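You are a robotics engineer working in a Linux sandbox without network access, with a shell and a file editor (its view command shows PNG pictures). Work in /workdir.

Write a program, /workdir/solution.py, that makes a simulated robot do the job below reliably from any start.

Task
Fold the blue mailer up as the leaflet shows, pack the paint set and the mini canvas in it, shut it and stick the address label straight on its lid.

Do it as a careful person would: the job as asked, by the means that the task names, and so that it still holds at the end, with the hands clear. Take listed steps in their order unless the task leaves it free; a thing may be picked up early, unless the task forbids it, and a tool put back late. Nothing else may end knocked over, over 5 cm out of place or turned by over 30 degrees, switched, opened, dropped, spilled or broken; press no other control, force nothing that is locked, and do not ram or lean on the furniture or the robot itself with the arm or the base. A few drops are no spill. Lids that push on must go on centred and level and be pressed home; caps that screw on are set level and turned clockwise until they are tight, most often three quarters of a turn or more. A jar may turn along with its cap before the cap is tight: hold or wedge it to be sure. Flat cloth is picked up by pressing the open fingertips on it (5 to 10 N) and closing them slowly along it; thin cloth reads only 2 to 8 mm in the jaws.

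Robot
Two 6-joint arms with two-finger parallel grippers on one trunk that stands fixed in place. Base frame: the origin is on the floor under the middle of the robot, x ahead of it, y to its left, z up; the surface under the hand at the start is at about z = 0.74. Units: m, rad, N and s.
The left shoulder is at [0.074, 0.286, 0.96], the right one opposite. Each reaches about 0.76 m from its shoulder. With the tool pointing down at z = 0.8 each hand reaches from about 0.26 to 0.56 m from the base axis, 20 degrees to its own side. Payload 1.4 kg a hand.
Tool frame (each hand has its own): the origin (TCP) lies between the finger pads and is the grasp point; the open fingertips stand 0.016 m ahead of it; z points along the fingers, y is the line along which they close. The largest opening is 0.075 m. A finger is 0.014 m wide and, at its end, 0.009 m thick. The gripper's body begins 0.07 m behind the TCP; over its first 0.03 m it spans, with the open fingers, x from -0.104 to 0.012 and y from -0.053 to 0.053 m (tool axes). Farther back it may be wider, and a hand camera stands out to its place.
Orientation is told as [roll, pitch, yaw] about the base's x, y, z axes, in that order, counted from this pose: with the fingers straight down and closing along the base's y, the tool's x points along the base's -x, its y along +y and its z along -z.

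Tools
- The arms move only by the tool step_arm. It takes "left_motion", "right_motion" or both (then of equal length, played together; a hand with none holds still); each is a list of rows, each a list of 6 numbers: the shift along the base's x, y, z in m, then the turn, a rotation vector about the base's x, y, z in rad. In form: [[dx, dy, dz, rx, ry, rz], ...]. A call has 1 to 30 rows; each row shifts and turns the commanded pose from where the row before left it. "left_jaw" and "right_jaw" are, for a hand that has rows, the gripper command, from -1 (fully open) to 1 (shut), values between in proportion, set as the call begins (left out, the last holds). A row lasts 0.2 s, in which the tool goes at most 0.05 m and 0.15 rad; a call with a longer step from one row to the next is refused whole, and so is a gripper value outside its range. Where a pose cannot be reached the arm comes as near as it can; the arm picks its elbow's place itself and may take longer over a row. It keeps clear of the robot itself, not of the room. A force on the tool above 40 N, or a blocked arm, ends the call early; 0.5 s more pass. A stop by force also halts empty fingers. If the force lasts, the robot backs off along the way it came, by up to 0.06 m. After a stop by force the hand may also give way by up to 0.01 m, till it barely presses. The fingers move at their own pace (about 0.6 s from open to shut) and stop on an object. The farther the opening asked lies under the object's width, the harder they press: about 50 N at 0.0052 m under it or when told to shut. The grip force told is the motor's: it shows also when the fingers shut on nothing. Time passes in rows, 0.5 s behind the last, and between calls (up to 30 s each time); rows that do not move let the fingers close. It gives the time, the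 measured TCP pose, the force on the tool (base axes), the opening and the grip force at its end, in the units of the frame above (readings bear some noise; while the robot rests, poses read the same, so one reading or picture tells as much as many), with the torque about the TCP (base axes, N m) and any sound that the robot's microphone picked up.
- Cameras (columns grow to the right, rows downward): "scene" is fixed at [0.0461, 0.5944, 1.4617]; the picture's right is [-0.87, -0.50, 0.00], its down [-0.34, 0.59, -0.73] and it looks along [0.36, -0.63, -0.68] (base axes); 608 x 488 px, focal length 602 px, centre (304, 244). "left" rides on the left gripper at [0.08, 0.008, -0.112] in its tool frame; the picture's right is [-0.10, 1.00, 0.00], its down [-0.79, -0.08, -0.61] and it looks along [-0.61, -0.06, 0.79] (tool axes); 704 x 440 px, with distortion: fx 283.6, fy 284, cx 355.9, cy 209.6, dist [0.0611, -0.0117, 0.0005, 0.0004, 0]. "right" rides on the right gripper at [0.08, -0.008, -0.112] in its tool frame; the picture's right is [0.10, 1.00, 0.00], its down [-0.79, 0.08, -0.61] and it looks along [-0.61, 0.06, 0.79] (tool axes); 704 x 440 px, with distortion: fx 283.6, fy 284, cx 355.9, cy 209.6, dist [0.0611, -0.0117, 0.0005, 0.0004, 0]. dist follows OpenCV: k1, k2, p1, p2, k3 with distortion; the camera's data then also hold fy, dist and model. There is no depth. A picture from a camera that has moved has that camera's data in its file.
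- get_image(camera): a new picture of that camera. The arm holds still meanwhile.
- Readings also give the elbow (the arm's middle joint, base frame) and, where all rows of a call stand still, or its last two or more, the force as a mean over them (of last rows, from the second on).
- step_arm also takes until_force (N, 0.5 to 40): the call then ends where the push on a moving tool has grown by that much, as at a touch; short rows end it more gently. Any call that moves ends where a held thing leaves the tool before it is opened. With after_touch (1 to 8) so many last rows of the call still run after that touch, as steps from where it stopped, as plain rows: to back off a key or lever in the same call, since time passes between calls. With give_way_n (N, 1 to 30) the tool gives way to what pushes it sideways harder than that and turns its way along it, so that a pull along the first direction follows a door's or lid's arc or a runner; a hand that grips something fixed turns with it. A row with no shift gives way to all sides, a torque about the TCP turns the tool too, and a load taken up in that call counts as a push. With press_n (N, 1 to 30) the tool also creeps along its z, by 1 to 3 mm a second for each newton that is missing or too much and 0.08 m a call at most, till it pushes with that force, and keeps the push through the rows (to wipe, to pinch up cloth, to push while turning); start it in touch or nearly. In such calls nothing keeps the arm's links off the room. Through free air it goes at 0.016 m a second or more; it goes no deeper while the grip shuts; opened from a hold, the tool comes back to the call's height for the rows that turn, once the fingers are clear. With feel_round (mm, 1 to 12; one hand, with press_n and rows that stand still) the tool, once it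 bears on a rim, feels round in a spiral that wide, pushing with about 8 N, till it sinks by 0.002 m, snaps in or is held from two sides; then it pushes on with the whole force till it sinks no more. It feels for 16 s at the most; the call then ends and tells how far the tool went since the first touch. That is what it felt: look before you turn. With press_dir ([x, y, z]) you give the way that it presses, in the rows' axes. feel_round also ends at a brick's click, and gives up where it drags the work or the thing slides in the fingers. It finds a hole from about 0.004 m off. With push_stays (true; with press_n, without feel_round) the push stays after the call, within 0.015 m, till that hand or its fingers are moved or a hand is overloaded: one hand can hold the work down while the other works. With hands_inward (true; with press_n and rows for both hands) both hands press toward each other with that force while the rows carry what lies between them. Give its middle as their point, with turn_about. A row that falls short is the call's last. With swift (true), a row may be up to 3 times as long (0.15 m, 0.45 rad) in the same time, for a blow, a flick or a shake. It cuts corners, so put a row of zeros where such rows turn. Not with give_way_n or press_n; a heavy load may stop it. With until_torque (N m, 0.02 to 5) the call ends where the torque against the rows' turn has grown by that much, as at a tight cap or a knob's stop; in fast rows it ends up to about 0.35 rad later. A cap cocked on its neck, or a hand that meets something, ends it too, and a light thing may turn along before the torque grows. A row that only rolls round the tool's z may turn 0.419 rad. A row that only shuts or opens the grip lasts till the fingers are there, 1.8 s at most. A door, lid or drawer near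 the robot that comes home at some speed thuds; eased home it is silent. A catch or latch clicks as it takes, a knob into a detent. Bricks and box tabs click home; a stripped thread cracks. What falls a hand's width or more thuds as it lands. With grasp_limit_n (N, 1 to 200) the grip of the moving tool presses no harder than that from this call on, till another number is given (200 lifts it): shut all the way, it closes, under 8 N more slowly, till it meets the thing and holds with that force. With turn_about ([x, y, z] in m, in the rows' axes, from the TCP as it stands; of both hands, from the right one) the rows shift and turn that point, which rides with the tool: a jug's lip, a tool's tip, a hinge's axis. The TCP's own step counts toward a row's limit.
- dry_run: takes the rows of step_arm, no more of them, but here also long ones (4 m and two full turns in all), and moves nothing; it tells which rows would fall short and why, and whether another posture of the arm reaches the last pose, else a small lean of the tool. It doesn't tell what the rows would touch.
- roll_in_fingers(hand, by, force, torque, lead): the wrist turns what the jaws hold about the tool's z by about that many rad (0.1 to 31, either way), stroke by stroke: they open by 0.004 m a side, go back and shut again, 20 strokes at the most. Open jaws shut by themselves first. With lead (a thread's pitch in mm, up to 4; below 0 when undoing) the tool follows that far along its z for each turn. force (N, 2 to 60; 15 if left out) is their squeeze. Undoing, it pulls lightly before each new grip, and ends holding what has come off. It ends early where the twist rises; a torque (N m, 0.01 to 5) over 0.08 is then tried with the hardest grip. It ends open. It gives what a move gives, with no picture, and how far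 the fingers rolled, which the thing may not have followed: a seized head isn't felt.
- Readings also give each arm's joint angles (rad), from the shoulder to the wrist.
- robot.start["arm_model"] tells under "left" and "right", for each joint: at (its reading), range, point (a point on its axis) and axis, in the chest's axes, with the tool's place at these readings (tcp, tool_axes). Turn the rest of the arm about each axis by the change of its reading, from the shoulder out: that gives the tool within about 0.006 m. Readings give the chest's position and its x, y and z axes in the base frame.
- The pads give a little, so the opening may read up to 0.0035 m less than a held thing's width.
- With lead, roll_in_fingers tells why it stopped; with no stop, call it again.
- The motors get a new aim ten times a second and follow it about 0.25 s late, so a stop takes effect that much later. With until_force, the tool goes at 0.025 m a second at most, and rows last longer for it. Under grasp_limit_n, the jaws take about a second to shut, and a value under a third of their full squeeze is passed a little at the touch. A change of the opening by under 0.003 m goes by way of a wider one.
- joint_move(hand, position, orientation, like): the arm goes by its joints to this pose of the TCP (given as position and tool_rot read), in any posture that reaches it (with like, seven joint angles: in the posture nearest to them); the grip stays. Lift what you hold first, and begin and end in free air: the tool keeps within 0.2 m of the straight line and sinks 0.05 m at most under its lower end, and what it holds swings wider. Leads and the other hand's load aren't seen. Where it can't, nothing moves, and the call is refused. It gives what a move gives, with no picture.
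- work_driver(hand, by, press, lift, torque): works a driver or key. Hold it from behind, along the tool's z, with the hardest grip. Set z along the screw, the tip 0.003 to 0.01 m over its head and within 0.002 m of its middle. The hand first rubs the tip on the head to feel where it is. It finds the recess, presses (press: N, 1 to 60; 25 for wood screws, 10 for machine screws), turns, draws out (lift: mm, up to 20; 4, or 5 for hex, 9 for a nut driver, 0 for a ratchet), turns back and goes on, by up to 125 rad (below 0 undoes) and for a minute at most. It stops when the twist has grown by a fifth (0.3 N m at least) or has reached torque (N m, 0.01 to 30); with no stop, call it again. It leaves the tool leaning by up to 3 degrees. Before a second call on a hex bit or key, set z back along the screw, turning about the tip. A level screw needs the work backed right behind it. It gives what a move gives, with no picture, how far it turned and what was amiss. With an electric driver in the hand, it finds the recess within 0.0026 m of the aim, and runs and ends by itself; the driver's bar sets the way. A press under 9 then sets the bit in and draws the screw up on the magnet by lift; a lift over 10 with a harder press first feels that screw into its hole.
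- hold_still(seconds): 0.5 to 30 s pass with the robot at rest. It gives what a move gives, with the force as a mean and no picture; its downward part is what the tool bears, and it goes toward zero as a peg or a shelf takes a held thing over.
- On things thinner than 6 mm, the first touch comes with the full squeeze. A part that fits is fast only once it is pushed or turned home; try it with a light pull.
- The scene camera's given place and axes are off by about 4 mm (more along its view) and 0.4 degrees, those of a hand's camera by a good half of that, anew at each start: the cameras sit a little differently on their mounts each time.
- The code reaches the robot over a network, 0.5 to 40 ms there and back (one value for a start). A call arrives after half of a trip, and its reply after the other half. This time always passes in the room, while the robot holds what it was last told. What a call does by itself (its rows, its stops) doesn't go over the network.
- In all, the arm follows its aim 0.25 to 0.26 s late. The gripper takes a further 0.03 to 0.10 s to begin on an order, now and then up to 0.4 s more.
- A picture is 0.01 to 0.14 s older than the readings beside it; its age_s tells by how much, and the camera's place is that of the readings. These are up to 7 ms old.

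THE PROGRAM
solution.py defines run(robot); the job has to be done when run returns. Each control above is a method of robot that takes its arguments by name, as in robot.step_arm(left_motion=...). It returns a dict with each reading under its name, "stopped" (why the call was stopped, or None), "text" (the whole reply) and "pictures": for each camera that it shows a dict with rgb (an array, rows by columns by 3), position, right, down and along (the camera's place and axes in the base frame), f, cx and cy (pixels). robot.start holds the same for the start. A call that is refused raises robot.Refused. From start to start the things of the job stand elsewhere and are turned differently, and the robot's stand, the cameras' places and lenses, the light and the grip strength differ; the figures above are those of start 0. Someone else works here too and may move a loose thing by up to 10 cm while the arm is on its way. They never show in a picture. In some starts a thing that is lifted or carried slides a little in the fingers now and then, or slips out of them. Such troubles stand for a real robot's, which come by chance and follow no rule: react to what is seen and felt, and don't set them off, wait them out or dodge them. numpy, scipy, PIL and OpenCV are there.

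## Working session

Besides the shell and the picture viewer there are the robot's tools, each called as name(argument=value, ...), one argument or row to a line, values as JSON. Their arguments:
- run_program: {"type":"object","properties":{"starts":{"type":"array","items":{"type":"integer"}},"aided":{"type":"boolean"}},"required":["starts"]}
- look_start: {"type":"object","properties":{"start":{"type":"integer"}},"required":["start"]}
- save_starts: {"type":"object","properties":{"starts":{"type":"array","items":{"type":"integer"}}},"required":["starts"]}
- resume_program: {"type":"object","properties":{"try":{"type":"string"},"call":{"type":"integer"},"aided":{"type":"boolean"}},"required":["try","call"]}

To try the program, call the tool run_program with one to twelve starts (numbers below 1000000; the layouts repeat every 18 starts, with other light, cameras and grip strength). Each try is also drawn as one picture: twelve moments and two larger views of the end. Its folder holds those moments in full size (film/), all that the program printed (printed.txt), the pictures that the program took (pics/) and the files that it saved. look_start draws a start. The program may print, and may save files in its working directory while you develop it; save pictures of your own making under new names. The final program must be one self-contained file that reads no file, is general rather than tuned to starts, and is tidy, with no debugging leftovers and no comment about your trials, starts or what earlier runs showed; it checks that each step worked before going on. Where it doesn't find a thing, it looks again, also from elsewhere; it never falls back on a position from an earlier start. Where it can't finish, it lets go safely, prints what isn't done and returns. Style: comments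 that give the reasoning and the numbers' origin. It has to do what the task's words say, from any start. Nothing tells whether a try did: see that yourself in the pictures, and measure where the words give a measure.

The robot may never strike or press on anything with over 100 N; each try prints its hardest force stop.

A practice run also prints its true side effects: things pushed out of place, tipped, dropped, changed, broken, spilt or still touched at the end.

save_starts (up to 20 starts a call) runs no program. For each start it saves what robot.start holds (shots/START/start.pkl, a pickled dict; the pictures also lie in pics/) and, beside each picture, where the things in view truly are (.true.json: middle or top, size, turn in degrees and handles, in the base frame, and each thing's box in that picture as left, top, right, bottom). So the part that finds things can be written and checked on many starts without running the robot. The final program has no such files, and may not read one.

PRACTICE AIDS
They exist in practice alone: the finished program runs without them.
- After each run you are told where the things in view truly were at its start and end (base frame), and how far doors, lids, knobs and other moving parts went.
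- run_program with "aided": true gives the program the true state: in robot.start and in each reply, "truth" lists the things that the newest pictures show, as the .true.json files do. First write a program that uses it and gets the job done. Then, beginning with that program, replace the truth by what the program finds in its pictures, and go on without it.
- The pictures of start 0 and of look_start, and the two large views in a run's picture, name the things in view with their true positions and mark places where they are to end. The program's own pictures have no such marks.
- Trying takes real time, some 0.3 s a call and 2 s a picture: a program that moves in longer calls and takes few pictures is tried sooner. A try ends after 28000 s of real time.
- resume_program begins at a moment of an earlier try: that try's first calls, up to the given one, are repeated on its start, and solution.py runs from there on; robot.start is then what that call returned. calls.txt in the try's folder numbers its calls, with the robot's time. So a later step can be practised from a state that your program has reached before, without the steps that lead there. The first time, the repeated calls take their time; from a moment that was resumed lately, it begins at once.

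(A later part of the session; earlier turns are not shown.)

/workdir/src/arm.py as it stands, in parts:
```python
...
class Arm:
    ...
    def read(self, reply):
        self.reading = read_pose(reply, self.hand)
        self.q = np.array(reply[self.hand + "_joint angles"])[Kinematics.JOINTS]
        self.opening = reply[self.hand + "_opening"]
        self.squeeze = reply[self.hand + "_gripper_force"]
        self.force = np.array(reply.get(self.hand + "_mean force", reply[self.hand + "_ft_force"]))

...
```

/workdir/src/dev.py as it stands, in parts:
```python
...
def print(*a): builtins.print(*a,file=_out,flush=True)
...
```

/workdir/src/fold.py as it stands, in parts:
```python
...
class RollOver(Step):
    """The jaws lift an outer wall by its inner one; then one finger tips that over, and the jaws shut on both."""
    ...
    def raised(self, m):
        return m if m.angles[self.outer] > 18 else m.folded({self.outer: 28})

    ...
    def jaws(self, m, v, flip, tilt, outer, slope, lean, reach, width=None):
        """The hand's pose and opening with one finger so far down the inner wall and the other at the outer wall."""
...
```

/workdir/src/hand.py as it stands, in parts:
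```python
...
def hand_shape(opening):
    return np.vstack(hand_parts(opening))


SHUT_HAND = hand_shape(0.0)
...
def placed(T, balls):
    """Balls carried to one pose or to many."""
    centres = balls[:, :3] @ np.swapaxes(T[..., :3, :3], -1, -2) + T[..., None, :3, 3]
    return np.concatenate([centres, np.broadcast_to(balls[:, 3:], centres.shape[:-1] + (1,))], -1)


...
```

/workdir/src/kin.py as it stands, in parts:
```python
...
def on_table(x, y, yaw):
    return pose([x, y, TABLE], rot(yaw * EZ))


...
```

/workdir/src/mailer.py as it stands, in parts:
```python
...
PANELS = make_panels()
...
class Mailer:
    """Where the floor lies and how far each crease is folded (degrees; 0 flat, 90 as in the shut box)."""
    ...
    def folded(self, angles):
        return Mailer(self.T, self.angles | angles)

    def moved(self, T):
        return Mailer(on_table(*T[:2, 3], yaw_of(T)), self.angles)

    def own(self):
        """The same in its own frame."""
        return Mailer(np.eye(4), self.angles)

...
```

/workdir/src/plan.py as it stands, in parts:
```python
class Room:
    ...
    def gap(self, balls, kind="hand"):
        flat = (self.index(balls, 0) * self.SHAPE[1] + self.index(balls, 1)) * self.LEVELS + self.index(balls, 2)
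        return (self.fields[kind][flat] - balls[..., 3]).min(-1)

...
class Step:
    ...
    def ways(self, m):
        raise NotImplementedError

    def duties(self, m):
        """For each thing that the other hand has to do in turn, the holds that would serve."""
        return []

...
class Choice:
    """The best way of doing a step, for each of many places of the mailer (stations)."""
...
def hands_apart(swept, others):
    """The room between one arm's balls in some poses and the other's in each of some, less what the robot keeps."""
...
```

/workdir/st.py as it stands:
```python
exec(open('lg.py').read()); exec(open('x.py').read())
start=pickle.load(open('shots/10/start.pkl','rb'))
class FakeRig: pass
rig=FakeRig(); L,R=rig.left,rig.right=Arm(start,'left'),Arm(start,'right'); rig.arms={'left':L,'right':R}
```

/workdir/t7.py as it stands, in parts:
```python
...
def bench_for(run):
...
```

```bash
cd /workdir && cat src/pack.py src/mailer.py x.py e54.py t7.py t7all.sh
```

```text
class BendTuck(Step):
    """Pinches the tuck flap again and bends it forward, while it keeps the lid down."""
    name = "bend the tuck flap"
    BEND = [(-75, 75), (-92, 110), (-92, 128)]   # lid, tuck flap
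    LET_GO = (-66, 82)

    def done(self, m, tries):
        return m.angles["tuck"] > 58

    def states(self, m):
        return [m, m.folded({"lid": self.BEND[0][0], "tuck": 40}), m.folded({"lid": self.BEND[-1][0], "tuck": 90})]

    def duties(self, m):
        slants = [(0, 0)] + list(itertools.product(range(180, 361, 30), (10, 20)))
        return [floor_holds(m, [m], [("floor", u, -22) for u in (-35, 0, 35)], slants, (0, 180)) + rim_holds(m, [m], (-35,))]

    def pinching(self, m, lid, tuck, u, flip, tilt):
        return m.folded({"lid": lid, "tuck": tuck}).grasping("tuck", u, 217, flip, tilt)

    def ways(self, m):
        ways = []
        for how in itertools.product((-25, 25), (1, -1), (0, -15, 15)):
            # The jaws come over the flap nearly upright, and turn it that far as they shut.
            keys = [(m.angles["lid"], max(m.angles["tuck"], 75 - m.slope("lid")))] + self.BEND + [self.LET_GO]
            poses = [self.pinching(m, *key, *how) for key in keys]
            gap = min(m.folded({"lid": lid}).gap(placed(T, upper(SHUT_HAND, 0.01)), ["tuck"]) for T, (lid, _) in zip(poses, keys))
            if gap > 0.004:
                poses = [poses[0] @ pose([0, 0, -0.06])] + poses + [poses[-1] @ pose([0, 0, -0.06])]
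                ways.append(Way(poses, AJAR_HAND, how, max(0, 0.01 - gap) + 1e-4 * abs(how[2])))
        return ways

    def run(self, bench, arm, way, holder, hold):
        rig, m, poses = bench.rig, bench.mailer, list(bench.mailer.T @ way.poses)
        bench.press(holder, hold, 18)
        bench.travel(arm, poses[0], 0.07)
        rig.move({arm: poses[1]}, speed=0.1)
        rig.play({arm: [arm.aim] * 6}, {arm: 0}, grasp_limit_n=200)
        if not 0.001 < arm.opening < 0.007:
            raise Trouble("the jaws missed the tuck flap")
        lid, tuck = self.BEND[-1]
        bent, twist = m.folded({"lid": lid}), crease_moment(0.147, tuck - 15)
        last = arm.loaded(poses[-3], 1.5 * twist / 0.095 * bent.way("lid", 0, 0, -1), bent.at("lid", way.how[0], 203),
                          twist * m.T[:3, 0])
        rig.move({arm: poses[2:-3] + [last]}, speed=0.08)
        rig.wait(10)
        debug_look(bench, arm, "tuck")
        rig.move({arm: poses[-2]}, speed=0.08)
        rig.grip({arm: 0.03})
        rig.move({arm: poses[-1]}, speed=0.15)
        bench.let_go(holder)
        bench.look(arm)


class Pack(Step):
    """Lays a thing lengthwise into the middle of the box, on what is there already."""

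    def __init__(self, bench, thing, level):
        self.bench, self.thing, self.name = bench, thing, f"pack the {thing.name}"
        self.place = pose([0, 0.001, CARD + level])

    def done(self, m, tries):
        return self.thing.packed

    def ways(self, m):
        ways = []
        for (arm, tilt), (gap, _) in self.bench.grasps_on(self.thing).items():
            for flip in (1, -1):
                G = self.place @ self.thing.grasp(flip, tilt)
                poses = np.array([shifted(G, 0.075 * EZ), shifted(G, 0.03 * EZ), G])
                shape = hand_shape(2 * self.thing.half[1] + 0.008)
                inside = m.gap(placed(poses, upper(shape, 0.01))).min()
                if inside > -0.001:   # the box gives way to a finger that grazes it
                    ways.append(Way(poses, shape, (flip, tilt), max(0, GOOD - gap) / 2 + 1e-4 * abs(tilt), only=arm))
        return ways

    def run(self, bench, arm, way, *_):
        bench.carry(self.thing, arm, *way.how, bench.mailer.T @ self.place, 0.075)
        bench.look(arm)


class Shut(Step):
    """One finger brings the lid over; with the other it pinches the tuck flap in and takes it past the front wall."""
    name = "shut the lid"
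    ON_LID, ON_FLAP = 32, 27   # mm from the flap's crease
    # The lid's slope, the wrist's lean backward, and the finger's distance from the flap's crease. It stays near that
    # crease until the flap points below the other finger, or lid and flap would jam between the two.
    OVER = np.array([(20, 22, 26), (60, 22, 24), (90, 22, 17), (110, 18, 16), (125, 13, 19), (134, 10, 25), (136, 10, ON_LID)])
    # The lid's slope and the flap's angle. From 106 degrees on, the flap's edge passes inside the front wall.
    TUCK = [(137, 102), (138, 122), (148, 122), (159, 121)]

    def __init__(self, afterwards):
        self.afterwards = afterwards

    def done(self, m, tries):
        return m.slope("lid") > 170

    def closing(self, m, slope, tuck=None):
        return m.folded({"back": 90, "lid": slope - 90, "tuck": m.angles["tuck"] if tuck is None else tuck})

    def states(self, m):
        return [m] + [self.closing(m, slope) for slope in (90, 135)] + [self.closing(m, 180, 90)]

    def sequel(self, m):
        # The shut box has nothing left to slide it by.
        return self.afterwards, self.closing(m, 180, 90).folded({("wing", side): 90 for side in (1, -1)})

    def duties(self, m):
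        return [rim_holds(m, self.states(m), (-25, 0, 25))]

    def pushing(self, m, u, flip, tilt, slope, lean, reach, width=0.075):
        """The hand's pose with the rear finger on the lid."""
        m = self.closing(m, slope)
        tip, back = m.at("lid", u, 203 - reach, 0), m.T[:3, :3] @ rot(-math.radians(lean) * EX) @ EY
        # While the lid hangs back, it is its free end that the finger touches.
        tip = tip + max(0, (m.at("lid", u, 204.5, 0) - tip) @ back) * back
        return tool(tip - back * width / 2, -rot(math.radians(tilt) * back) @ cross(m.T[:3, 0], back), flip * back)

    def pinching(self, m, u, flip, tilt, slope, tuck):
        """The hand's pose and opening with the other finger on the flap as well."""
        bent = self.closing(m, slope, tuck)
        chord = (bent.at("lid", u, 203 - self.ON_LID, 0) - bent.at("tuck", u, 203 + self.ON_FLAP, 0)) @ m.T[:3, :3]
        width = np.linalg.norm(chord)
        return self.pushing(m, u, flip, tilt, slope, math.degrees(math.atan2(-chord[2], chord[1])), self.ON_LID, width), width

    def over(self, m):
        first = min(m.slope("lid") - 8, 122)
        return [(first, *(np.interp(first, self.OVER[:, 0], column) for column in self.OVER.T[1:]))] + [
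            key for key in self.OVER if key[0] > first + 5]

    def ways(self, m):
        ways = []
        for how in itertools.product((-25, 0, 25), (1, -1), (0, -15, 15)):
            poses = [self.pushing(m, *how, *key) for key in self.over(m)]
            poses += [self.pinching(m, *how, *key)[0] for key in self.TUCK[1::2]] + [self.pushing(m, *how, 180, 0, self.ON_LID)]
            ways.append(Way([poses[0] @ pose([0, 0, -0.07])] + poses + [shifted(poses[-1], 0.05 * EZ)], OPEN_HAND, how,
                            1e-4 * abs(how[2]) + 4e-5 * abs(how[0])))
        return ways

    def run(self, bench, arm, way, holder, hold):
        rig, m, how = bench.rig, bench.mailer, way.how

        def aim(T, slope, reach=self.ON_LID, down=False, more=0):
            """With the push that the lid's crease asks for."""
            lid = self.closing(m, slope)
            normal = lid.way("lid", 0, 0, 1)
            push = crease_moment(0.157, max(13, slope - 90)) / (0.095 - reach / 1000) * (slope > m.slope("lid"))
            push = (push + more) * (EZ / normal[2] if down else normal)
            return arm.loaded(T, push, lid.at("lid", how[0], 203 - reach, 0))

        bench.press(holder, hold, 18)
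        bench.travel(arm, m.T @ way.poses[0], 0.075)
        rig.move({arm: [aim(self.pushing(m, *how, *key), key[0], key[2]) for key in self.over(m)]}, speed=0.08)
        debug_lid(bench, arm, "over")
        rig.insist(arm, self.pushing(m, *how, *self.OVER[-1]))
        debug_lid(bench, arm, "insist")
        for slope, tuck in [(136, None)] + self.TUCK:
            T, width = self.pinching(m, *how, slope, tuck)
            rig.move({arm: aim(T, slope, down=slope > 137)}, speed=0.06, jaws={arm: width}, grasp_limit_n=40)
            debug_lid(bench, arm, "tuck", slope, tuck, round(width * 1000))
        for opening in (width + 0.012, 0.075):
            rig.move({arm: aim(self.pushing(m, *how, 162, -8, self.ON_LID, opening), 162, down=True)}, speed=0.06, jaws={arm: opening})
            debug_lid(bench, arm, "open")
        home = self.pushing(m, *how, 181, 0, self.ON_LID)
        for more in (4, 14):
            rig.move({arm: aim(home, 181, more=more)}, speed=0.05)
            debug_lid(bench, arm, "home", more)
        # Held shut for a while, the lid's crease gives up a part of its spring.
        rig.wait(15)
        rig.move({arm: [home, m.T @ way.poses[-1]]}, speed=0.1)
        debug_lid(bench, arm, "free")
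        bench.let_go(holder)
        bench.mailer = self.sequel(m)[1]
        bench.look(arm)


class StickLabel(Step):
    """Peels the label off its feeder by its free end and lays it on the lid, where the other hand pins it."""
    name = "stick the label on"
    SPOT = np.array([0.018, 0.0015, HEIGHT / 1000])   # as the leaflet draws it
    PINCH, EDGE = -0.024, -0.014   # along the label: the fingertips, and the feeder's edge, where it bends
    # While it is laid, the fingertips' height and how far they fall back, so that the far end stays where it lands.
    LAY = [(0.075, -0.018), (0.05, -0.018), (0.034, -0.016), (0.02, -0.008), (0.009, -0.002), (0.003, 0)]

    def __init__(self, bench, turn):
        self.bench, self.label, self.place = bench, bench.label, pose(self.SPOT, rot(math.radians(turn) * EZ))

    def done(self, m, tries):
        return self.label.packed

    def pinching(self, aside, bend, flip):
        """In the label's frame: the hand comes from one side by some degrees and bends the end up by some more."""
        R = rot(-math.radians(bend) * EX)
        return tool(self.EDGE * EY + R @ ((self.PINCH - self.EDGE) * EY), R @ rot(math.radians(aside) * EZ) @ EY, flip * R @ EZ)

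    def picks(self):
        """For each arm and angle of the hand on the label: the clearance and the grasp."""
        bench, found = self.bench, {}
        bench.note_things(without=self.label)
        for arm, aside, flip, bend in itertools.product(bench.arms, (0, 20, -20, 40, -40), (1, -1), (30, 40, 50, 60)):
            G = shifted(self.label.T, self.label.height * EZ) @ self.pinching(aside, bend, flip)
            way = Way([G @ pose([0, 0, -0.03]), G, shifted(G, 0.08 * EZ)], AJAR_HAND, None)
            gap = min(way.clearance(arm, np.eye(4)[None], bench.room, True)[0], 2 * GOOD) - 5e-5 * bend
            feeder = box_distance(placed(G, upper(AJAR_HAND, 0.02))[:, :3], *self.label.box()).min()
            if feeder > 0.008 and gap > found.get((arm, aside, flip), (0.002,))[0]:
                found[arm, aside, flip] = (gap, G)
        bench.note_things()
        return found

    def duties(self, m):
        spot = apply(self.place, 0.012 * EY)
        slants = [(0, 0)] + list(itertools.product(math.degrees(yaw_of(self.place)) + np.arange(0, 181, 45), (15, 30)))
        keys = list(itertools.product([None], slants, range(0, 360, 45)))
        return [clear_holds(m, [m], keys, [standing_on(spot, m.leaning(*slant, facing)) for _, slant, facing in keys], 0.05)]

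    def ways(self, m):
        ways = []
        for ((arm, aside, flip), (gap, _)), bend in itertools.product(self.picks().items(), (35, 50)):
            G = self.pinching(aside, bend, flip)
            poses = [self.place @ shifted(G, (up + 0.005 * (bend < 40)) * EZ - back * EY) for up, back in self.LAY]
            away = shifted(poses[-1], -0.035 * self.place[:3, 1] + 0.004 * EZ)
            if m.gap(placed(poses[-1], upper(SHUT_HAND, 0.025))) > 0.002:
                ways.append(Way(poses + [away, shifted(away, 0.05 * EZ)], SHUT_HAND, (aside, flip, bend),
                                max(0, GOOD - gap) / 2 + 5e-5 * abs(aside), only=arm, shared=[slice(-3, None)]))
        return ways

    def run(self, bench, arm, way, holder, hold):
        rig, label, poses = bench.rig, self.label, list(bench.mailer.T @ way.poses)
        bench.park(holder)
        G = self.picks()[(arm, *way.how[:2])][1]
        bench.note_things(without=label)
        bench.travel(arm, shifted(G @ pose([0, 0, -0.03]), 0.03 * EZ), 0.036)
        G = bench.confirm(label, arm) @ G
        rig.move({arm: [G @ pose([0, 0, -0.03]), G]}, speed=0.05)
        rig.play({arm: [arm.aim] * 6}, {arm: 0}, grasp_limit_n=20)
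        out = -label.T[:3, 1]
        rig.move({arm: [shifted(G, way * out + up * EZ) for way, up in ((0.005, 0.015), (-0.005, 0.04), (-0.01, 0.08))]},
                 speed=0.04)
        arm.load = np.array([[0, 0, 0.035, 0.01], [0, 0, 0.06, 0.015]])
        bench.travel(arm, poses[0])
        arm.load = arm.load[:0]
        label_note(bench, arm, 'above')
        rig.move({arm: poses[1:-2]}, speed=0.04)
        label_note(bench, arm, 'laid')
        bench.press(holder, hold, 9, first=False)
        label_note(bench, arm, 'pinned')
        rig.move({arm: shifted(arm.aim, 0.003 * EZ)}, jaws={arm: 0.008})
        rig.move({arm: poses[-2]}, speed=0.02)
        label_note(bench, arm, 'back')
        rig.move({arm: poses[-1]}, speed=0.1)
        bench.let_go(holder)
        label_note(bench, arm, 'free')
        label.packed = True
        bench.look(holder)


class SmoothLabel(Step):
    """Dabs the label down all over."""
    name = "press the label down"

    def done(self, m, tries):
        return tries > 0

    def ways(self, m):
        return [Way([with_tip(StickLabel.SPOT + [0, v, up], m.leaning(0, 0, facing))
                     for v, up in ((0, 0.05), (-0.03, 0), (0.03, 0))], OPEN_HAND, facing) for facing in (90, 270)]

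    def run(self, bench, arm, way, *_):
        rig, (above, first, last) = bench.rig, bench.mailer.T @ way.poses
        bench.travel(arm, above, 0.034)
        for width, shares in ((0.034, np.linspace(0.05, 0.95, 5)), (0.01, np.linspace(0.95, 0.05, 5))):
            dabs = [between(first, last, share) for share in shares]
            rig.move({arm: [P for T in dabs for P in (shifted(T, 0.008 * EZ), shifted(T, -0.002 * EZ),
                                                      *[arm.loaded(T, -6 * EZ)] * 3, shifted(T, 0.008 * EZ))]},
                     speed=0.05, jaws={arm: width})
        rig.move({arm: above}, speed=0.15)
        label_note(bench, arm, 'smooth')
        bench.look(arm)


def make_panels():
    """name: (parent, a point on the crease, the way from the crease into the panel, outline), on the flat blank (m).

    The sizes were measured on pictures of the blank. A name's second part is the side: 1 right, -1 left.
    """
    tuck = [(73.6, 203), (73.7, 235), (71, 243), (66.3, 249.3), (59.6, 253.5), (52, 255.3)]
    front = [(85, -49), (85, -108.2), (10, -108.2), (7, -101)]
    table = {"floor": (None, (0, 0), (0, 1), box_corners(-88.4, 88.4, -49, 49)),
             "front": ("floor", (0, -49), (0, -1), [(-u, v) for u, v in front] + [(0, -98)] + front[::-1]),
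< truncated lines 291-333 >
...ANELS} | (angles or {})
        self.frames = {"floor": T}

    def folded(self, angles):
        return Mailer(self.T, self.angles | angles)

    def moved(self, T):
        return Mailer(on_table(*T[:2, 3], yaw_of(T)), self.angles)

    def own(self):
        """The same in its own frame."""
        return Mailer(np.eye(4), self.angles)

    def frame(self, name):
        """The pose that takes a panel's points from the flat blank to where they are now."""
        if name not in self.frames:
            parent, at, way, _ = PANELS[name]
            self.frames[name] = self.frame(parent) @ turn_about(at, cross(way, EZ), math.radians(self.angles[name]))
        return self.frames[name]

    def slope(self, name):
        """A panel's angle with those of the parallel creases before it."""
        parent, _, way, _ = PANELS[name]
        return self.angles[name] + (self.slope(parent) if parent != "floor" and way @ PANELS[parent][2] > 0 else 0)

    def locked(self, side):
        return self.slope(("inner", side)) > 263

    def at(self, name, u, v, w=1.5):
        """A point given in mm on the flat blank; w is 0 on the outer face and 3 on the inner."""
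        return apply(self.frame(name), np.array([u, v, w]) / 1000)

    def way(self, name, u, v, w):
        return self.frame(name)[:3, :3] @ unit([u, v, w])

    def crease(self, name, along=0):
        """A frame on a panel's crease, fixed to its parent: x outward, y along the crease, z to the inner face."""
        parent, at, way, outline = PANELS[name]
        side = cross(EZ, way)
        return self.frame(parent) @ pose(at + along / 1000 * np.abs(side), np.c_[way, side, EZ])

    def gap(self, balls, skip=()):
        """The distance between some balls and the panels; a little short off their corners."""
        gaps = []
        for name in PANELS:
            if name not in skip:
                p = apply(inv(self.frame(name)), balls[..., :3])
                normals, offsets = SIDES[name]
                beside = np.maximum((p[..., :2] @ normals.T - offsets).max(-1), 0)
                gaps.append((np.hypot(beside, p[..., 2] - CARD / 2) - CARD / 2 - balls[..., 3]).min(-1))
        return np.min(gaps, 0)

    def rims(self):
        """Points along the edges of all panels, as balls."""
        points = np.vstack([apply(self.frame(name), EDGES[name]) for name in PANELS])
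        return np.c_[points, np.zeros(len(points))]

    def touching(self, name, u, v, axes, face=-1, level=False):
        """The tool pose with the shut fingers at (u, v) and just on a panel's outer (-1) or inner (1) face."""
        F = self.frame(name)
        T = with_tip(self.at(name, u, v, 1.5 + 1.5 * face), axes)
        p = apply(inv(F) @ T, FINGER_EDGES)
        outline = PANELS[name][3]
        over = ((p[:, :2] >= outline.min(0)) & (p[:, :2] <= outline.max(0))).all(1)
        depth = (CARD / 2 - face * (p[over, 2] - CARD / 2)).max()
        away = F[:3, 2] * [1, 1, not level]
        return shifted(T, face * depth * away / (away @ away))

    def grasping(self, name, u, v, flip, tilt=0):
        """The tool pose with the jaws across a panel, coming over its free edge, tilted in the panel's plane."""
        F = self.frame(name)[:3, :3]
        return tool(self.at(name, u, v), -F @ rot(math.radians(tilt) * EZ) @ PANELS[name][2], flip * F[:, 2])

    def leaning(self, toward, lean, facing):
        """Tool axes: the fingers' flat side faces one way, then the wrist leans toward another (degrees from u)."""
        axis = rot(math.radians(toward) * EZ) @ EY
        return self.T[:3, :3] @ rot(math.radians(lean) * axis) @ rot(math.radians(facing - 180) * EZ) @ DOWN


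def crease_moment(length, angle, most=0):
    """What a crease pushes back with (N m) at this angle, when it has been folded that far or to most before."""
    # Measured: the card keeps 0.565 of every degree beyond 13, and springs with 3 N m a radian and metre.
    return 3.0 * length * math.radians(angle - 0.565 * max(0, max(angle, most) - 13))

def short(n):
    w=n[12:].split(); s={'left':-1,'right':1}.get(w[0])
    k=' '.join(w[1:] if s else w); k={'front wall':'front','back wall':'back','tuck flap':'tuck','lid wing':'wing','outer wall':'outer','wall top':'top','inner wall':'inner'}.get(k,k)
    return (k,s) if s else k
def debug(*a): print(*[round(v,3) if isinstance(v,float) else v for v in a])
def peek(b,arm=None,both=False):
    r=b.rig.robot; n0=r.n; r.cams=[]
    for c in ([arm.hand] if arm else [])+['scene']:
        cam=b.rig.look(c); r.cams.append((r.n,c,cam.T,np.packbits(cam.hidden)))
        if arm and r.truth['blue mailer']['n']==r.n and not both: break
    for v in r.truth.values():
        if v['n']>n0: v['n']=r.n
    return r.truth['blue mailer']
def sounds(b):
    r=b.rig.robot; k=getattr(r,'heard',0) if 'heard' in r.__dict__ else 0; r.heard=len(r.log)
    return ' '.join(l for _,_,x in r.log[k:] for l in x.get('text','').splitlines() if 'sound' in l.lower() or 'click' in l.lower())
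def debug_look(b,arm,*a):
    m=peek(b,arm); M=b.mailer.T
    debug('  ',*a,(tip_of(inv(M)@arm.now())*1000).round(1),(arm.force@M[:3,:3]).round(0),round(arm.opening*1000,1),round(arm.squeeze),b.rig.robot.angles(),m['centre'][:2],m['yaw'],m['tilt'] or '',b.rig.reply.get('stopped') or '',sounds(b))
LOOKS=[]
def true_look(b,arm=None):
    m=peek(b,arm,True); r=b.rig.robot; yaw=np.radians(m['yaw']); B=b.mailer.T; before=b.mailer
    if np.cos(yaw)*B[0,0]+np.sin(yaw)*B[1,0]<0: yaw+=np.pi
    b.mailer=Mailer(b.G@on_table(*m['centre'][:2],yaw),b.mailer.angles|{short(n):t['now'] for n,t in r.truth.items() if 'now' in t and t['n']==r.n})
    import sys
    LOOKS.append(dict(cams=r.cams,before=(before.T,before.angles),after=(b.mailer.T,b.mailer.angles),tilt=m['tilt'],by=sys._getframe(1).f_code.co_qualname,seen=[short(n) for n,t in r.truth.items() if 'now' in t and t['n']==r.n],G=b.G))
    debug('   look',r.angles(),m['centre'][:2],m['yaw'],m['tilt'] or '','' if m['n']==r.n else 'OLD',sounds(b))
Bench.look=true_look
def look_round(b):
    r=b.rig.robot; n0=r.n
    for a in b.arms:
        b.park(b.other(a))
        for T in (pose([0.27,a.side*0.12,0.97],DOWN),pose([0.27,a.side*0.08,0.96],attitude(a,30,15))):
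            b.travel(a,T); b.rig.look(a.hand)
    b.park(); b.rig.look('scene')
    for v in r.truth.values():
        if v['n']>n0: v['n']=r.n
    b.mailer=b.mailer.folded({short(n):t['now'] for n,t in r.truth.items() if 'now' in t and t['n']==r.n})
    print('unseen',set(PANELS)-{short(n) for n,t in r.truth.items() if 'now' in t and t['n']==r.n})
def fresh(robot):
    b=Bench(Rig(robot)); b.survey(); LOOKS.append(dict(scene=b.rig.scene,things=[t.T for t in b.things])); m=robot.truth['blue mailer']; blank=b.mailer.T
    B=on_table(*m['centre'][:2],np.radians(m['yaw'])); B=B if B[:3,0]@blank[:3,0]>0 else B@pose(axes=rot(np.pi*EZ)); b.G=blank@inv(B)
    return b
def begin(robot,around=False):
    rig,ex=restore(robot); b=Bench(rig); b.mailer=Mailer(ex['B'],ex.get('angles')); b.G=ex['G']; b.room=Room(ex['heights'].astype(float),ex['table'])
    for t,T in zip(b.things,ex['things']): t.T=T
    for t,p in zip(b.things,ex.get('packed',[0]*3)): t.packed=p
    b.note_things()
    for a in b.arms: a.read(robot.start)
    b.look()
    if around: look_round(b); print({k:round(v) for k,v in b.mailer.angles.items()})
    return b
def keep(b,name):
    mark(b.rig,name,B=b.mailer.T,G=b.G,angles=b.mailer.angles,heights=b.room.heights.astype(np.float16),table=b.room.table,things=[t.T for t in b.things],packed=[t.packed for t in b.things]); print('  t',round(b.rig.reply['t']),'cpu',round(time.process_time()))
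def creases():
    return [Crease('front',59.2,(-30,30),162,90,12),Crease('tuck',52.3,(-25,25))]+[Crease(('top',s),64.7,(-22,22)) for s in (1,-1)]+[Crease(('wing',s),51,(163.7,),159) for s in (1,-1)]
def true_find(b,thing,arm):
    peek(b,arm); r=b.rig.robot; t=[v for n,v in r.truth.items() if n.endswith(thing.name) and 'centre' in v][0]
    T=b.G@on_table(*t['centre'][:2],np.radians(t['yaw'])); p=apply(inv(b.mailer.T),T[:3,3])
    if thing is b.label: T=max((T@pose(axes=rot(k*np.pi/2*EZ)) for k in range(4)),key=lambda P:P[:3,0]@thing.T[:3,0])
    elif t['size'][0]<t['size'][1]: T=T@pose(axes=rot(np.pi/2*EZ))
    debug('   was',(inv(thing.T)@T)[:2,3]*1000,np.degrees(yaw_of(inv(thing.T)@T)))
    thing.packed=bool(abs(p[0])<0.06 and abs(p[1])<0.04); thing.T=T; b.note_things()
    debug('   find',thing.name,t['centre'],t['yaw'],t['tilt'],t['n']==r.n,'packed'*thing.packed,p*1000)
Bench.find_again=true_find
def watch(b,arm,point,prefer,dist=0.13):
    opts=[]
    for az,el,roll in itertools.product(range(0,360,20),(15,30,45,60),range(0,360,45)):
        z=rot(math.radians(az)*EZ)@rot(math.radians(el)*EY)@EX
        T=tool(point-dist*z,z,rot(math.radians(roll)*z)@cross(EZ,z)); opts.append((-(z@unit(prefer))-0.1*T[2,0],len(opts),T))
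    for _,_,T in sorted(opts):
        if arm.room(T)>0.012 and arm.kin.shape(T,OPEN_HAND)[:,2].min()>0.78 and b.clear(arm,[T],OPEN_HAND)[0]>0.03:
            try: b.travel(arm,T,0.075); return True
            except Trouble as e: print(e)
def label_note(b,arm,*a):
    r=b.rig.robot
    for c in ('left','right'): b.rig.look(c)
    t=r.truth.get('address label'); M=b.mailer.T; p=apply(inv(M)@b.G,t['centre'])*1000
    debug('  ',*a,tip_of(inv(M)@arm.now())*1000,arm.force.round(),round(arm.opening*1000,1),p.round(),round((t['yaw']-np.degrees(yaw_of(inv(b.G)@M)))%180,1),t['tilt'],t['foot_top_z'],r.n-t['n'],r.angles(),sounds(b))
def start_no():
    import os; return int(os.getcwd().split('start')[-1])
def ang(b,*names): return [b.rig.robot.truth.get('blue mailer '+n,{}).get('now') for n in names]
def debug_side(b,arm,side,*a):
    s='right ' if side>0 else 'left '; M=inv(b.mailer.T); o=b.other(arm)
    debug('  ',*a,ang(b,s+'outer wall',s+'wall top',s+'inner wall'),round(arm.opening*1000,1),round(arm.squeeze),round(arm.force[2]),(tip_of(M@o.now())*1000).round() if o.retreat else '',round(o.force[2]),sounds(b))
def debug_lid(b,arm,*a):
    M=b.mailer.T; m=b.rig.robot.truth['blue mailer']; T=inv(M)@arm.now(); y=T[:3,1]*np.sign(T[1,1])
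    debug('  ',*a,ang(b,'back wall','lid','tuck flap','left lid wing','right lid wing','front wall'),((tip_of(T)+y*arm.opening/2)*1000).round()[1:],(arm.force@M[:3,:3]).round(),round(arm.opening*1000),round(arm.squeeze),(apply(inv(M)@b.G,m['centre'])*1000).round()[:2],m['tilt'] or '',sounds(b))
def finish(b):
    b.do([BendTuck()]); keep(b,'g')
    try: b.do([Pack(b,b.goods[0],0)]); b.do([Pack(b,b.goods[1],0.018)])
    except Trouble as e: print('!!',e)
    keep(b,'h'); labels=[StickLabel(b,0),StickLabel(b,180)]
    b.do([Shut(labels)]); keep(b,'i')
    b.do(labels); b.do([SmoothLabel()]); b.park(); keep(b,'j'); b.look()
def main(robot):
    b=fresh(robot); keep(b,'a')
    while b.make_room(0.03): pass
    b.do(creases()); keep(b,'b')
    b.do([Ear('front',s) for s in (1,-1)])
    b.do([BackWall()]); keep(b,'c')
    b.do([Ear('back',s) for s in (1,-1)]); keep(b,'d')
    b.do([RollOver(s) for s in (1,-1)]); keep(b,'f')
    finish(b)
exec(open('sv.py').read()); import os
def bench_for(run):
    f=f'/tmp/room_{run}.pkl'
    if not os.path.exists(f) and not os.path.exists(f'runs/{run}/survey.pkl'):
        e=pickle.load(open(f'runs/{run}/marks.pkl','rb'))['a']['extra']; pickle.dump((e['B'],e['heights'].astype(float),e['table'],e['things']),open(f,'wb'))
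    if not os.path.exists(f):
        blank,views,truth=survey(run)
        for c in views:
            if c.hand:
                for part in hand_parts(0.075)[:3]: c.hide(placed(c.T@inv(rig.arms[c.hand].lens()),part))
        things=loose_things()
        for t in things: t.find(views)
        room=Room.mapped(views,blank,[t.box() for t in things]); pickle.dump((blank,room.heights,room.table,[t.T for t in things]),open(f,'wb'))
    blank,h,tb,Ts=pickle.load(open(f,'rb')); b=Bench(rig); b.mailer=Mailer(blank); b.room=Room(h,tb)
    for t,T in zip(b.things,Ts): t.T=T
    b.room.set_things([t.box() for t in b.things])
    def slide(arm,way,st): print(' slide',arm.hand[0],way.how[0],len(st),end=''); b.mailer=b.mailer.moved(st[-1])
    b.slide=slide; b.look=lambda a=None:None; b.park=lambda *a:None
    return b
def fake(f): return lambda s,b,*a: setattr(b,'mailer',f(s,b.mailer)) or print(' <'+s.name.split(' ',2)[-1]+'>',end='')
Crease.run=fake(lambda s,m: m.folded({s.flap:95 if s.goal else s.enough+7}|({("front ear",1):-35,("front ear",-1):-35} if s.flap=='front' else {}) if s.end==s.flap else {s.flap:37,s.end:37}))
BackWall.run=fake(lambda s,m: m.folded({"back": 90, "lid": -56, "tuck": 30,("back ear",1):-45,("back ear",-1):-45})); Ear.run=fake(lambda s,m: m.folded({s.ear:86}))
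RollOver.run=fake(lambda s,m: setattr(s,'clicks',1) or with_side(m,s.side,90,270).folded({('front ear',s.side):90,('back ear',s.side):90,'front':90,'back':90}))
BendTuck.run=fake(lambda s,m: m.folded({'tuck':80,'lid':-58})); Shut.run=fake(lambda s,m: m.folded({'tuck':90,'lid':90}))
def pk(s,b,arm,way,*a): s.thing.packed=True; b.note_things(); print(' <',s.name,arm.hand,way.how,'>',end='')
Pack.run=pk
def lb(s,b,arm,way,holder,hold): s.label.packed=True; print(' <label',arm.hand,way.how,hold.how,round(math.degrees(yaw_of(s.place))),'>',end='')
StickLabel.run=lb; SmoothLabel.run=fake(lambda s,m:m)
def carry(b,thing,arm,flip,tilt,goal,lift): print(' aside',thing.name,thing.T[:2,3],goal[:2,3],arm.hand,tilt,end=''); thing.T=goal; b.note_things()
Bench.carry=carry
def debug(*a):
    if a[0]=='station' and os.environ.get('V'): print(a[1:],end='')
if __name__=='__main__':
  for run in sys.argv[1:]:
    b=bench_for(run); t=time.time(); print('\n',run,end='')
    try:
        while b.make_room(0.03): pass
        b.do(creases()); b.do([Ear('front',s) for s in (1,-1)]); b.do([BackWall()])
        b.do([Ear('back',s) for s in (1,-1)])
        b.do([RollOver(s) for s in (1,-1)])
        for s in (BendTuck(),Pack(b,b.goods[0],0),Pack(b,b.goods[1],0.018),Shut([StickLabel(b,0),StickLabel(b,180)])): b.do([s])
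        b.do([StickLabel(b,0),StickLabel(b,180)]); b.do([SmoothLabel()])
    except Trouble as e: print(' !!',e)
    print(' time',round(time.time()-t),flush=True)
import resource; print('MB',resource.getrusage(0).ru_maxrss//1024)
(timeout 1560 python3 t7.py 073_start2 073_start5 073_start11 074_start0 074_start1 081_start21 081_start24 081_start25 081_start27 > /tmp/a.txt 2>&1 &  timeout 1560 python3 t7.py 073_start12 074_start4 074_start8 074_start10 074_start14 074_start15 081_start31 081_start34 081_start35 > /tmp/b.txt 2>&1; wait)
cat /tmp/a.txt /tmp/b.txt | tr -d '\n' | sed 's/ 0[78][134]_/\n/g' | sed -E 's/<[a-z]* flap>//g; s/<label[^>]*>/<label>/; s/ slide [lr] (\([^)]*\)|[a-z]*) [0-9]*/./g; s/aside ([a-z])[a-z ]*\[[^]]*\] \[[^]]*\] [a-z]* -?[0-9]*/A\1/g; s/ +/ /g; s/<front ear in>/fe/g; s/<back ear in>/be/g; s/<side wall over>/R/g; s/<back wall>/B/; s/< pack the ([a-z])[^>]*>/P\1/g' | cut -c1-220
```

```bash
cd /workdir && cat sv.py | head -30; cat > t9.py <<'E'
import sys; sys.argv=['x']
src=open('t7.py').read().split("if __name__")[0]; exec(src)
b=bench_for('074_start0')
m=b.mailer.own().folded({'front':90,'back':90,'lid':-56,'tuck':25}|{(k,s):v for s in (1,-1) for k,v in (('front ear',86),('back ear',86),('top',37),('inner',37),('wing',85))})
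b.mailer=m.moved(on_table(0.36,0.0,0))
st=RollOver(1); t=time.time()
c=Choice(st,b); print(len(c.ways),[len(d) for d in c.duties],time.time()-t)
import collections
print(collections.Counter((h.how[0],h.how[1]) for h in c.duties[1]))
for w,way in enumerate(c.ways[:200:6]):
    out=[]
    for duty in (0,1):
        g=hands_apart(placed(way.poses[way.shared[duty]],way.shape),placed(np.array([h.poses[-1] for h in c.duties[duty]]),SHUT_HAND))
        out.append((round(g.max()*1000),(g>0.005).sum(),c.duties[duty][g.argmax()].how))
    print(way.how,out)
E
python3 t9.py
```

```text
exec(open('st.py').read())
def survey(run):
    Lg=load(run); blank,Ts,fix,truth=pickle.load(open(f'runs/{run}/survey.pkl','rb'))
    views=[Camera(p) for n,k,r in Lg[1:] for c,p in r.get('pictures',{}).items()][:len(Ts)]
    for c,(T,h) in zip(views,Ts): c.T=T; c.hand=h
    return blank,views,truth
6 [28, 109] 1.6786835193634033
Counter({(-36, (np.int64(180), 18)): 8, (-36, (np.int64(180), 32)): 8, (-36, (np.int64(220), 18)): 8, (-36, (np.int64(220), 32)): 8, (-36, (np.int64(260), 18)): 8, (-36, (np.int64(260), 32)): 8, (-22, (np.int64(180), 32)): 8, (-22, (np.int64(220), 18)): 8, (-22, (np.int64(220), 32)): 8, (-22, (np.int64(260), 18)): 8, (-22, (np.int64(260), 32)): 8, (-22, (np.int64(180), 18)): 7, (22, (np.int64(180), 18)): 6, (22, (np.int64(180), 32)): 5, (22, (np.int64(140), 18)): 2, (22, (np.int64(140), 32)): 1})
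(-16, -1, 25) [(37, np.int64(28), (('floor', -43, -20), (180, 27), 180)), (-12, np.int64(0), (-36, (np.int64(220), 32), 0))]
```

```bash
cd /workdir && cat src/hand.py; sed -n 1,60p src/mailer.py
```

```text
TIP = 0.0135   # from the TCP to where the fingertips touch


def tool(tip, along, across):
    """The tool pose that has its fingertips at tip, points along one direction and closes across another."""
    z = unit(along)
    y = unit(across - z * (np.asarray(across, float) @ z))
    return pose(np.asarray(tip, float) - TIP * z, np.c_[np.cross(y, z), y, z])


def tip_of(T):
    return apply(T, [0, 0, TIP])


def with_tip(tip, axes):
    return pose(np.asarray(tip, float) - TIP * axes[:, 2], axes)


def hand_parts(opening):
    """Balls (x, y, z, radius) that cover each finger, the gripper's body, the wrist and the camera; tool axes."""
    # A finger is a triangle, flat on the tool's +x side and sloping away on the other: x, z and its thickness.
    edge = [(0.005, TIP - 0.002, 0.004), (-0.004, TIP - 0.002, 0.004), (-0.053, -0.039, 0.016),
            (-0.083, -0.048, 0.02), (-0.083, -0.06, 0.02), (0.005, -0.06, 0.02)]
    rim = np.vstack([np.linspace(a, b, n, endpoint=False)
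                     for a, b, n in zip(edge, edge[1:] + edge[:1], (1, 7, 2, 1, 4, 7))])
    rim = np.vstack([rim, [(-0.01, -0.012, 0.009), (-0.012, -0.034, 0.014), (-0.028, -0.034, 0.014)]])
    fingers = [[(x, side * (opening / 2 + 0.002 + out * thick), z, 0.002) for x, z, thick in rim for out in (0, 1)]
               for side in (-1, 1)]
    body = [(*p, 0.007) for p in itertools.product(np.linspace(-0.086, 0, 5), np.linspace(-0.045, 0.045, 6),
                                                   (-0.068, -0.09))]
    wrist = [(-0.046, 0, z, 0.03) for z in (-0.115, -0.14, -0.165)]
    stalk = [(x, 0, -0.128, 0.007) for x in np.arange(-0.01, 0.08, 0.015)]
    return [np.array(part) for part in fingers + [body, wrist, stalk + [(0.088, 0, -0.121, 0.017)]]]


def hand_shape(opening):
    return np.vstack(hand_parts(opening))


SHUT_HAND = hand_shape(0.0)
AJAR_HAND = hand_shape(0.03)
OPEN_HAND = hand_shape(0.075)


def outermost(hand, count):
    """Some of the balls, far apart: enough to keep a hand off large things."""
    picked = [len(hand) - 1]
    while len(picked) < count:
        picked.append(cdist(hand[:, :3], hand[picked, :3]).min(1).argmax())
    return picked


OUTERMOST = outermost(OPEN_HAND, 40)


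def upper(hand, beyond):
    """The hand without its fingertips."""
    return hand[hand[:, 2] < TIP - beyond]


def placed(T, balls):
    """Balls carried to one pose or to many."""
    centres = balls[:, :3] @ np.swapaxes(T[..., :3, :3], -1, -2) + T[..., None, :3, 3]
    return np.concatenate([centres, np.broadcast_to(balls[:, 3:], centres.shape[:-1] + (1,))], -1)


def box_distance(points, T, half):
    """Distance of each point from a box; below 0 inside."""
    d = np.abs(apply(inv(T), points)) - half
    return np.linalg.norm(np.maximum(d, 0), axis=-1) + np.minimum(d.max(-1), 0)


def gap_between(a, b):
    return (cdist(a[:, :3], b[:, :3]) - a[:, 3:] - b[:, 3]).min()


def trunk_distance(points):
    """From the shelf that the arms stand on and from their shoulders, less the margin that the robot keeps."""
    shelf = box_distance(points, pose([0.0, 0.0, 0.826]), np.array([0.166, 0.43, 0.034]))
    x, y, z = np.moveaxis(points, -1, 0)
    return np.minimum(shelf, np.sqrt((x - 0.06) ** 2 + (np.abs(y) - 0.3) ** 2 + (z - np.clip(z, 0.86, 1.0)) ** 2) - 0.07)


def trunk_gap(balls):
    return (trunk_distance(balls[..., :3]) - balls[..., 3]).min(-1)


# The four long edges of the shut fingers, up to 0.04 m from their tips.
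FINGER_EDGES = np.array([(x, side * (0.0072 + 0.19 * d), TIP - d) for d in np.arange(0, 0.04, 0.001)
                         for x in (0.0055, -0.007 - 0.9 * max(0, d - 0.002)) for side in (-1, 1)])


def make_panels():
    """name: (parent, a point on the crease, the way from the crease into the panel, outline), on the flat blank (m).

    The sizes were measured on pictures of the blank. A name's second part is the side: 1 right, -1 left.
    """
    tuck = [(73.6, 203), (73.7, 235), (71, 243), (66.3, 249.3), (59.6, 253.5), (52, 255.3)]
    front = [(85, -49), (85, -108.2), (10, -108.2), (7, -101)]
    table = {"floor": (None, (0, 0), (0, 1), box_corners(-88.4, 88.4, -49, 49)),
             "front": ("floor", (0, -49), (0, -1), [(-u, v) for u, v in front] + [(0, -98)] + front[::-1]),
             "back": ("floor", (0, 49), (0, 1), box_corners(-85, 85, 49, 108.2)),
             "lid": ("back", (0, 108.2), (0, 1), box_corners(-78.5, 78.5, 108.2, 203)),
             "tuck": ("lid", (0, 203), (0, 1), tuck + [(-u, v) for u, v in tuck[::-1]])}
    ear = [(85, 52), (128, 52), (131, 55), (131, 89.8), (105.6, 104.4), (85, 105.6)]
    wing = [(77, 109.5), (90, 113.2), (103, 121.2), (116, 134.3), (128, 150), (128, 177.4), (77, 196)]
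    for s in (1, -1):
        sides = {"front ear": ("front", 85, [(u, -v) for u, v in ear[::-1]]),
                 "back ear": ("back", 85, ear),
                 "wing": ("lid", 77, wing),
                 "outer": ("floor", 88.4, box_corners(88.4, 147.3, -50.3, 50.3)),
                 "top": (("outer", s), 147.3, box_corners(147.3, 154.1, -46, 46)),
                 "inner": (("top", s), 154.1, [(154.1, -46), (212, -43), (212, 43), (154.1, 46)])}
        for name, (parent, crease, outline) in sides.items():
            table[name, s] = (parent, (s * crease, 0), (s, 0), [(s * u, v) for u, v in outline[::s]])
    return {name: (parent, np.array([*at, 500 * CARD]) / 1000, np.array([*way, 0.0]), np.array(outline) / 1000)
            for name, (parent, at, way, outline) in table.items()}


def hull_sides(outline):
    corners = outline[ConvexHull(outline).vertices]
    along = np.roll(corners, -1, 0) - corners
    normals = np.c_[along[:, 1], -along[:, 0]] / np.linalg.norm(along, axis=1)[:, None]
    return normals, dot(normals, corners)


def along_outline(outline, step):
    points = [np.linspace(a, b, int(np.linalg.norm(b - a) / step) + 1, endpoint=False)
              for a, b in zip(outline, np.roll(outline, -1, 0))]
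    return np.pad(np.vstack(points), ((0, 0), (0, 1)), constant_values=CARD / 2)


HEIGHT = 62   # mm, of the side walls
PANELS = make_panels()
SIDES = {name: hull_sides(panel[3]) for name, panel in PANELS.items()}
EDGES = {name: along_outline(panel[3], 0.025) for name, panel in PANELS.items()}


class Mailer:
    """Where the floor lies and how far each crease is folded (degrees; 0 flat, 90 as in the shut box)."""

    def __init__(self, T, angles=None):
        self.T = T
        self.angles = {name: 0.0 for name in PANELS} | (angles or {})
        self.frames = {"floor": T}

    def folded(self, angles):
        return Mailer(self.T, self.angles | angles)

    def moved(self, T):
```

```bash
cd /workdir && cat > t9.py <<'E'
import sys; sys.argv=['x']
src=open('t7.py').read().split("if __name__")[0]; exec(src)
m=Mailer(np.eye(4)).folded({'front':90,'back':90,'lid':-56,'tuck':25}|{(k,s):v for s in (1,-1) for k,v in (('front ear',86),('back ear',86),('top',37),('inner',37),('wing',85))})
self=RollOver(1)
own = [(part, self.side) for part in ("outer", "top", "inner", "front ear", "back ear")]
def who(m,balls):
    g={n:m.gap(balls,[k for k in PANELS if k!=n]) for n in PANELS if n not in own}
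    n=min(g,key=g.get); return n,round(g[n]*1000)
for how in itertools.product((-26, -16, -8, 8, 16, 26), (1, -1), (0, -7, 7, -16, 16, -25, 25)):
    home = [self.jaws(m, *how, *key) for key in self.HOME]
    stroke = self.stroke(self.raised(m), *how)
    a=min((who(m,placed(T,hand_shape(w)))+(k,) for k,(T,w) in enumerate(home)),key=lambda o:o[1])
    c=min((who(m,placed(T,hand_shape(w)))+(k,) for k,(T,w) in enumerate(stroke)),key=lambda o:o[1])
    T=home[2][0]
    if min(a[1],c[1])>-4: print(how,a,c,'bulk v',round(-T[1,0],2),'wrist v',round(-T[1,2],2))
E
python3 t9.py; grep -h "roll a side" runs/083_*/out.txt | cut -c1-110 | sort | uniq -c | sort -rn | head -30
```

```text
(-26, 1, 0) ('front', -1, 1) ('front', 8, 8) bulk v -1.0 wrist v -0.0
(-26, 1, 7) ('front', 0, 1) ('front', 6, 8) bulk v -0.99 wrist v -0.12
(-26, 1, 16) ('front', -2, 1) ('front', 2, 8) bulk v -0.96 wrist v -0.28
(-26, 1, 25) ('front', -3, 0) ('front', -1, 8) bulk v -0.91 wrist v -0.42
(-26, -1, 16) ('front', 3, 3) ('front', 12, 8) bulk v 0.96 wrist v -0.28
(-26, -1, 25) ('front', -3, 3) ('front', 10, 8) bulk v 0.91 wrist v -0.42
(-16, 1, 7) ('front', -2, 3) ('front', 10, 8) bulk v -0.99 wrist v -0.12
(-16, 1, 16) ('front', -1, 1) ('front', 7, 8) bulk v -0.96 wrist v -0.28
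(-16, 1, 25) ('front', -3, 1) ('front', 2, 8) bulk v -0.91 wrist v -0.42
(-16, -1, 16) (('wing', 1), -2, 3) (('wing', 1), 9, 7) bulk v 0.96 wrist v -0.28
(-16, -1, 25) ('front', 4, 3) ('front', 18, 8) bulk v 0.91 wrist v -0.42
(-8, 1, 7) ('front', -1, 3) ('front', 12, 8) bulk v -0.99 wrist v -0.12
(-8, 1, 16) ('front', -3, 3) ('front', 9, 8) bulk v -0.96 wrist v -0.28
(-8, 1, 25) ('front', -2, 1) ('front', 6, 8) bulk v -0.91 wrist v -0.42
(-8, -1, 16) (('wing', 1), -3, 3) (('wing', 1), 6, 6) bulk v 0.96 wrist v -0.28
(-8, -1, 25) (('wing', 1), 5, 3) (('wing', 1), 20, 6) bulk v 0.91 wrist v -0.42
(8, 1, 0) (('wing', 1), 2, 3) ('front', 24, 7) bulk v -1.0 wrist v -0.0
(8, 1, -7) (('wing', 1), 2, 3) (('wing', 1), 24, 8) bulk v -0.99 wrist v 0.12
(8, 1, 7) (('wing', 1), -1, 3) ('front', 18, 7) bulk v -0.99 wrist v -0.12
(8, 1, 16) ('front', -3, 2) ('front', 13, 8) bulk v -0.96 wrist v -0.28
(8, 1, 25) ('front', 0, 1) ('front', 9, 8) bulk v -0.91 wrist v -0.42
(8, -1, 25) (('wing', 1), -2, 3) (('wing', 1), 9, 7) bulk v 0.91 wrist v -0.42
(16, 1, 0) (('wing', 1), 6, 3) (('wing', 1), 21, 4) bulk v -1.0 wrist v -0.0
(16, 1, -7) (('wing', 1), 4, 3) (('wing', 1), 17, 7) bulk v -0.99 wrist v 0.12
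(16, 1, 7) ('front', 3, 3) (('wing', 1), 21, 4) bulk v -0.99 wrist v -0.12
(16, 1, 16) ('front', -3, 3) ('front', 16, 7) bulk v -0.96 wrist v -0.28
(16, 1, 25) ('front', 1, 1) ('front', 9, 8) bulk v -0.91 wrist v -0.42
(16, -1, 25) (('wing', 1), -3, 3) (('wing', 1), 5, 6) bulk v 0.91 wrist v -0.42
(26, 1, 0) (('wing', 1), 8, 3) (('wing', 1), 11, 4) bulk v -1.0 wrist v -0.0
(26, 1, -7) ('tuck', -2, 3) (('wing', 1), 7, 8) bulk v -0.99 wrist v 0.12
(26, 1, 7) ('front', 3, 3) (('wing', 1), 11, 4) bulk v -0.99 wrist v -0.12
(26, 1, 16) ('front', 3, 3) (('wing', 1), 12, 4) bulk v -0.96 wrist v -0.28
(26, 1, 25) ('front', 1, 2) ('front', 11, 8) bulk v -0.91 wrist v -0.42
      6 -- roll a side wall over left (26, 1, 0) ((('outer', -1), -118, 0), (0, 0), 90)
      4 <run_path>.Trouble: there is no room to roll a side wall over
      3 <run_path>.Trouble: it didn't work to roll a side wall over
      3 -- roll a side wall over left (26, 1, 0) (-15, (0, 0), 45)
      2 -- roll a side wall over right (26, -1, 0) (15, (0, 0), 135)
      2 -- roll a side wall over right (26, -1, 0) ((('outer', 1), 118, 0), (0, 0), 90)
      2 -- roll a side wall over right (26, -1, 0) (('floor', 43, -20), (0, 27), -20)
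      2 -- roll a side wall over right (26, -1, 0) (('floor', 28, 15), (20, 27), 60)
      2 -- roll a side wall over left (26, 1, 0) (('floor', -28, 15), (160, 27), 120)
      2 -- roll a side wall over left (26, 1, 0) (('floor', -28, -20), (180, 27), 180)
      1 -- roll a side wall over right (26, -1, 0) (-15, (0, 0), 90)
      1 -- roll a side wall over right (26, -1, 0) (-15, (0, 0), 45)
      1 -- roll a side wall over right (26, -1, 0) (-15, (0, 0), 0)
      1 -- roll a side wall over right (26, -1, 0) (('floor', 43, 15), (20, 18), 60)
      1 -- roll a side wall over right (26, -1, 0) (('floor', 43, -5), (-20, 27), -20)
      1 -- roll a side wall over right (26, -1, 0) (('floor', 28, -5), (-20, 27), 0)
      1 -- roll a side wall over right (26, -1, 0) (('floor', 28, -5), (-20, 27), -20)
      1 -- roll a side wall over right (26, -1, 0) (('floor', 28, -20), (0, 27), 0)
      1 -- roll a side wall over right (-8, -1, 25) (('floor', -43, -20), (180, 27), 180)
      1 -- roll a side wall over right (-26, -1, 16) (('floor', -43, -20), (180, 27), 200)
      1 -- roll a side wall over left (26, 1, 0) (-15, (0, 0), 0)
      1 -- roll a side wall over left (26, 1, 0) (('floor', -43, -5), (200, 27), 180)
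      1 -- roll a side wall over left (26, 1, 0) (('floor', -43, -20), (180, 27), 180)
      1 -- roll a side wall over left (-26, 1, -16) (('floor', 28, -20), (0, 27), 0)
```

```bash
cd /workdir && ls old; sed -n '/def lock/,$p' old/src_083/fold.py; grep -l -i "clamp\|lock" e*.py | tr '\n' ' '
```

```text
arm.py
blank.py
cal1.py
cal2.py
dev.py
e10.py
e11.py
e12.py
e13.py
e14.py
e15.py
e16.py
e17.py
e8.py
e9.py
exp1.py
exp10.py
exp11.py
exp12.py
exp13.py
exp14.py
exp15.py
exp16.py
exp17.py
exp2.py
exp3.py
exp4.py
exp5.py
exp6.py
exp7.py
exp8.py
exp9.py
kin.py
kin_scalar.py
see.py
src_075
src_076
src_077
src_079
src_080
src_081
src_083
    def lock(self, bench, arm, how):
        """The jaws hold both walls flat together and slide down them, which drags the tabs into their slots."""
        rig, clicks, m = bench.rig, bench.rig.clicks, bench.mailer
        ride, top, home = (self.jaws(m, *how, *key, 0.0174 if key[1] < 270 else None)[0] for key in
                           (self.HOME[1], (90, 270, 0, 30), self.HOME[2]))
        rig.move({arm: [ride]}, speed=0.04)
        # The pads press with about 10 N for each mm that they are asked to close beyond the walls' 9 mm.
        for width in (0.0076, 0.0068, 0.006):
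            rig.move({arm: top}, speed=0.04)
            rig.play({arm: [top] * 4}, {arm: width}, again=1, grasp_limit_n=50)
            debug_look(bench, arm, 'clamp')
            rig.move({arm: home}, speed=0.025)
            debug_look(bench, arm, 'drag')
            self.clicked = rig.clicks > clicks
            if self.clicked:
                break
            rig.grip({arm: 0.016})
        rig.grip({arm: 0.05})
        rig.move({arm: shifted(top, 0.06 * EZ)}, speed=0.1)
        bench.mailer = with_side(m, self.side, 90, 270)
        bench.look(arm)
        m = bench.mailer
        if m.locked(self.side):
            top = standing_on(m.at("floor", self.side * 84, how[0] / 2, HEIGHT), arm.aim[:3, :3])
            rig.move({arm: [shifted(top, 0.02 * EZ)] * 4}, jaws={arm: 0}, grasp_limit_n=200)
            rig.move({arm: [shifted(top, 0.004 * EZ), arm.loaded(top, -12 * EZ)]}, speed=0.04)
            debug_look(bench, arm, 'pressed')
            rig.move({arm: [top, shifted(top, 0.04 * EZ)]}, speed=0.1)
            self.clicked = rig.clicks > clicks
            bench.look(arm)
e44.py e47.py e48.py e49.py e50.py e51.py 
```

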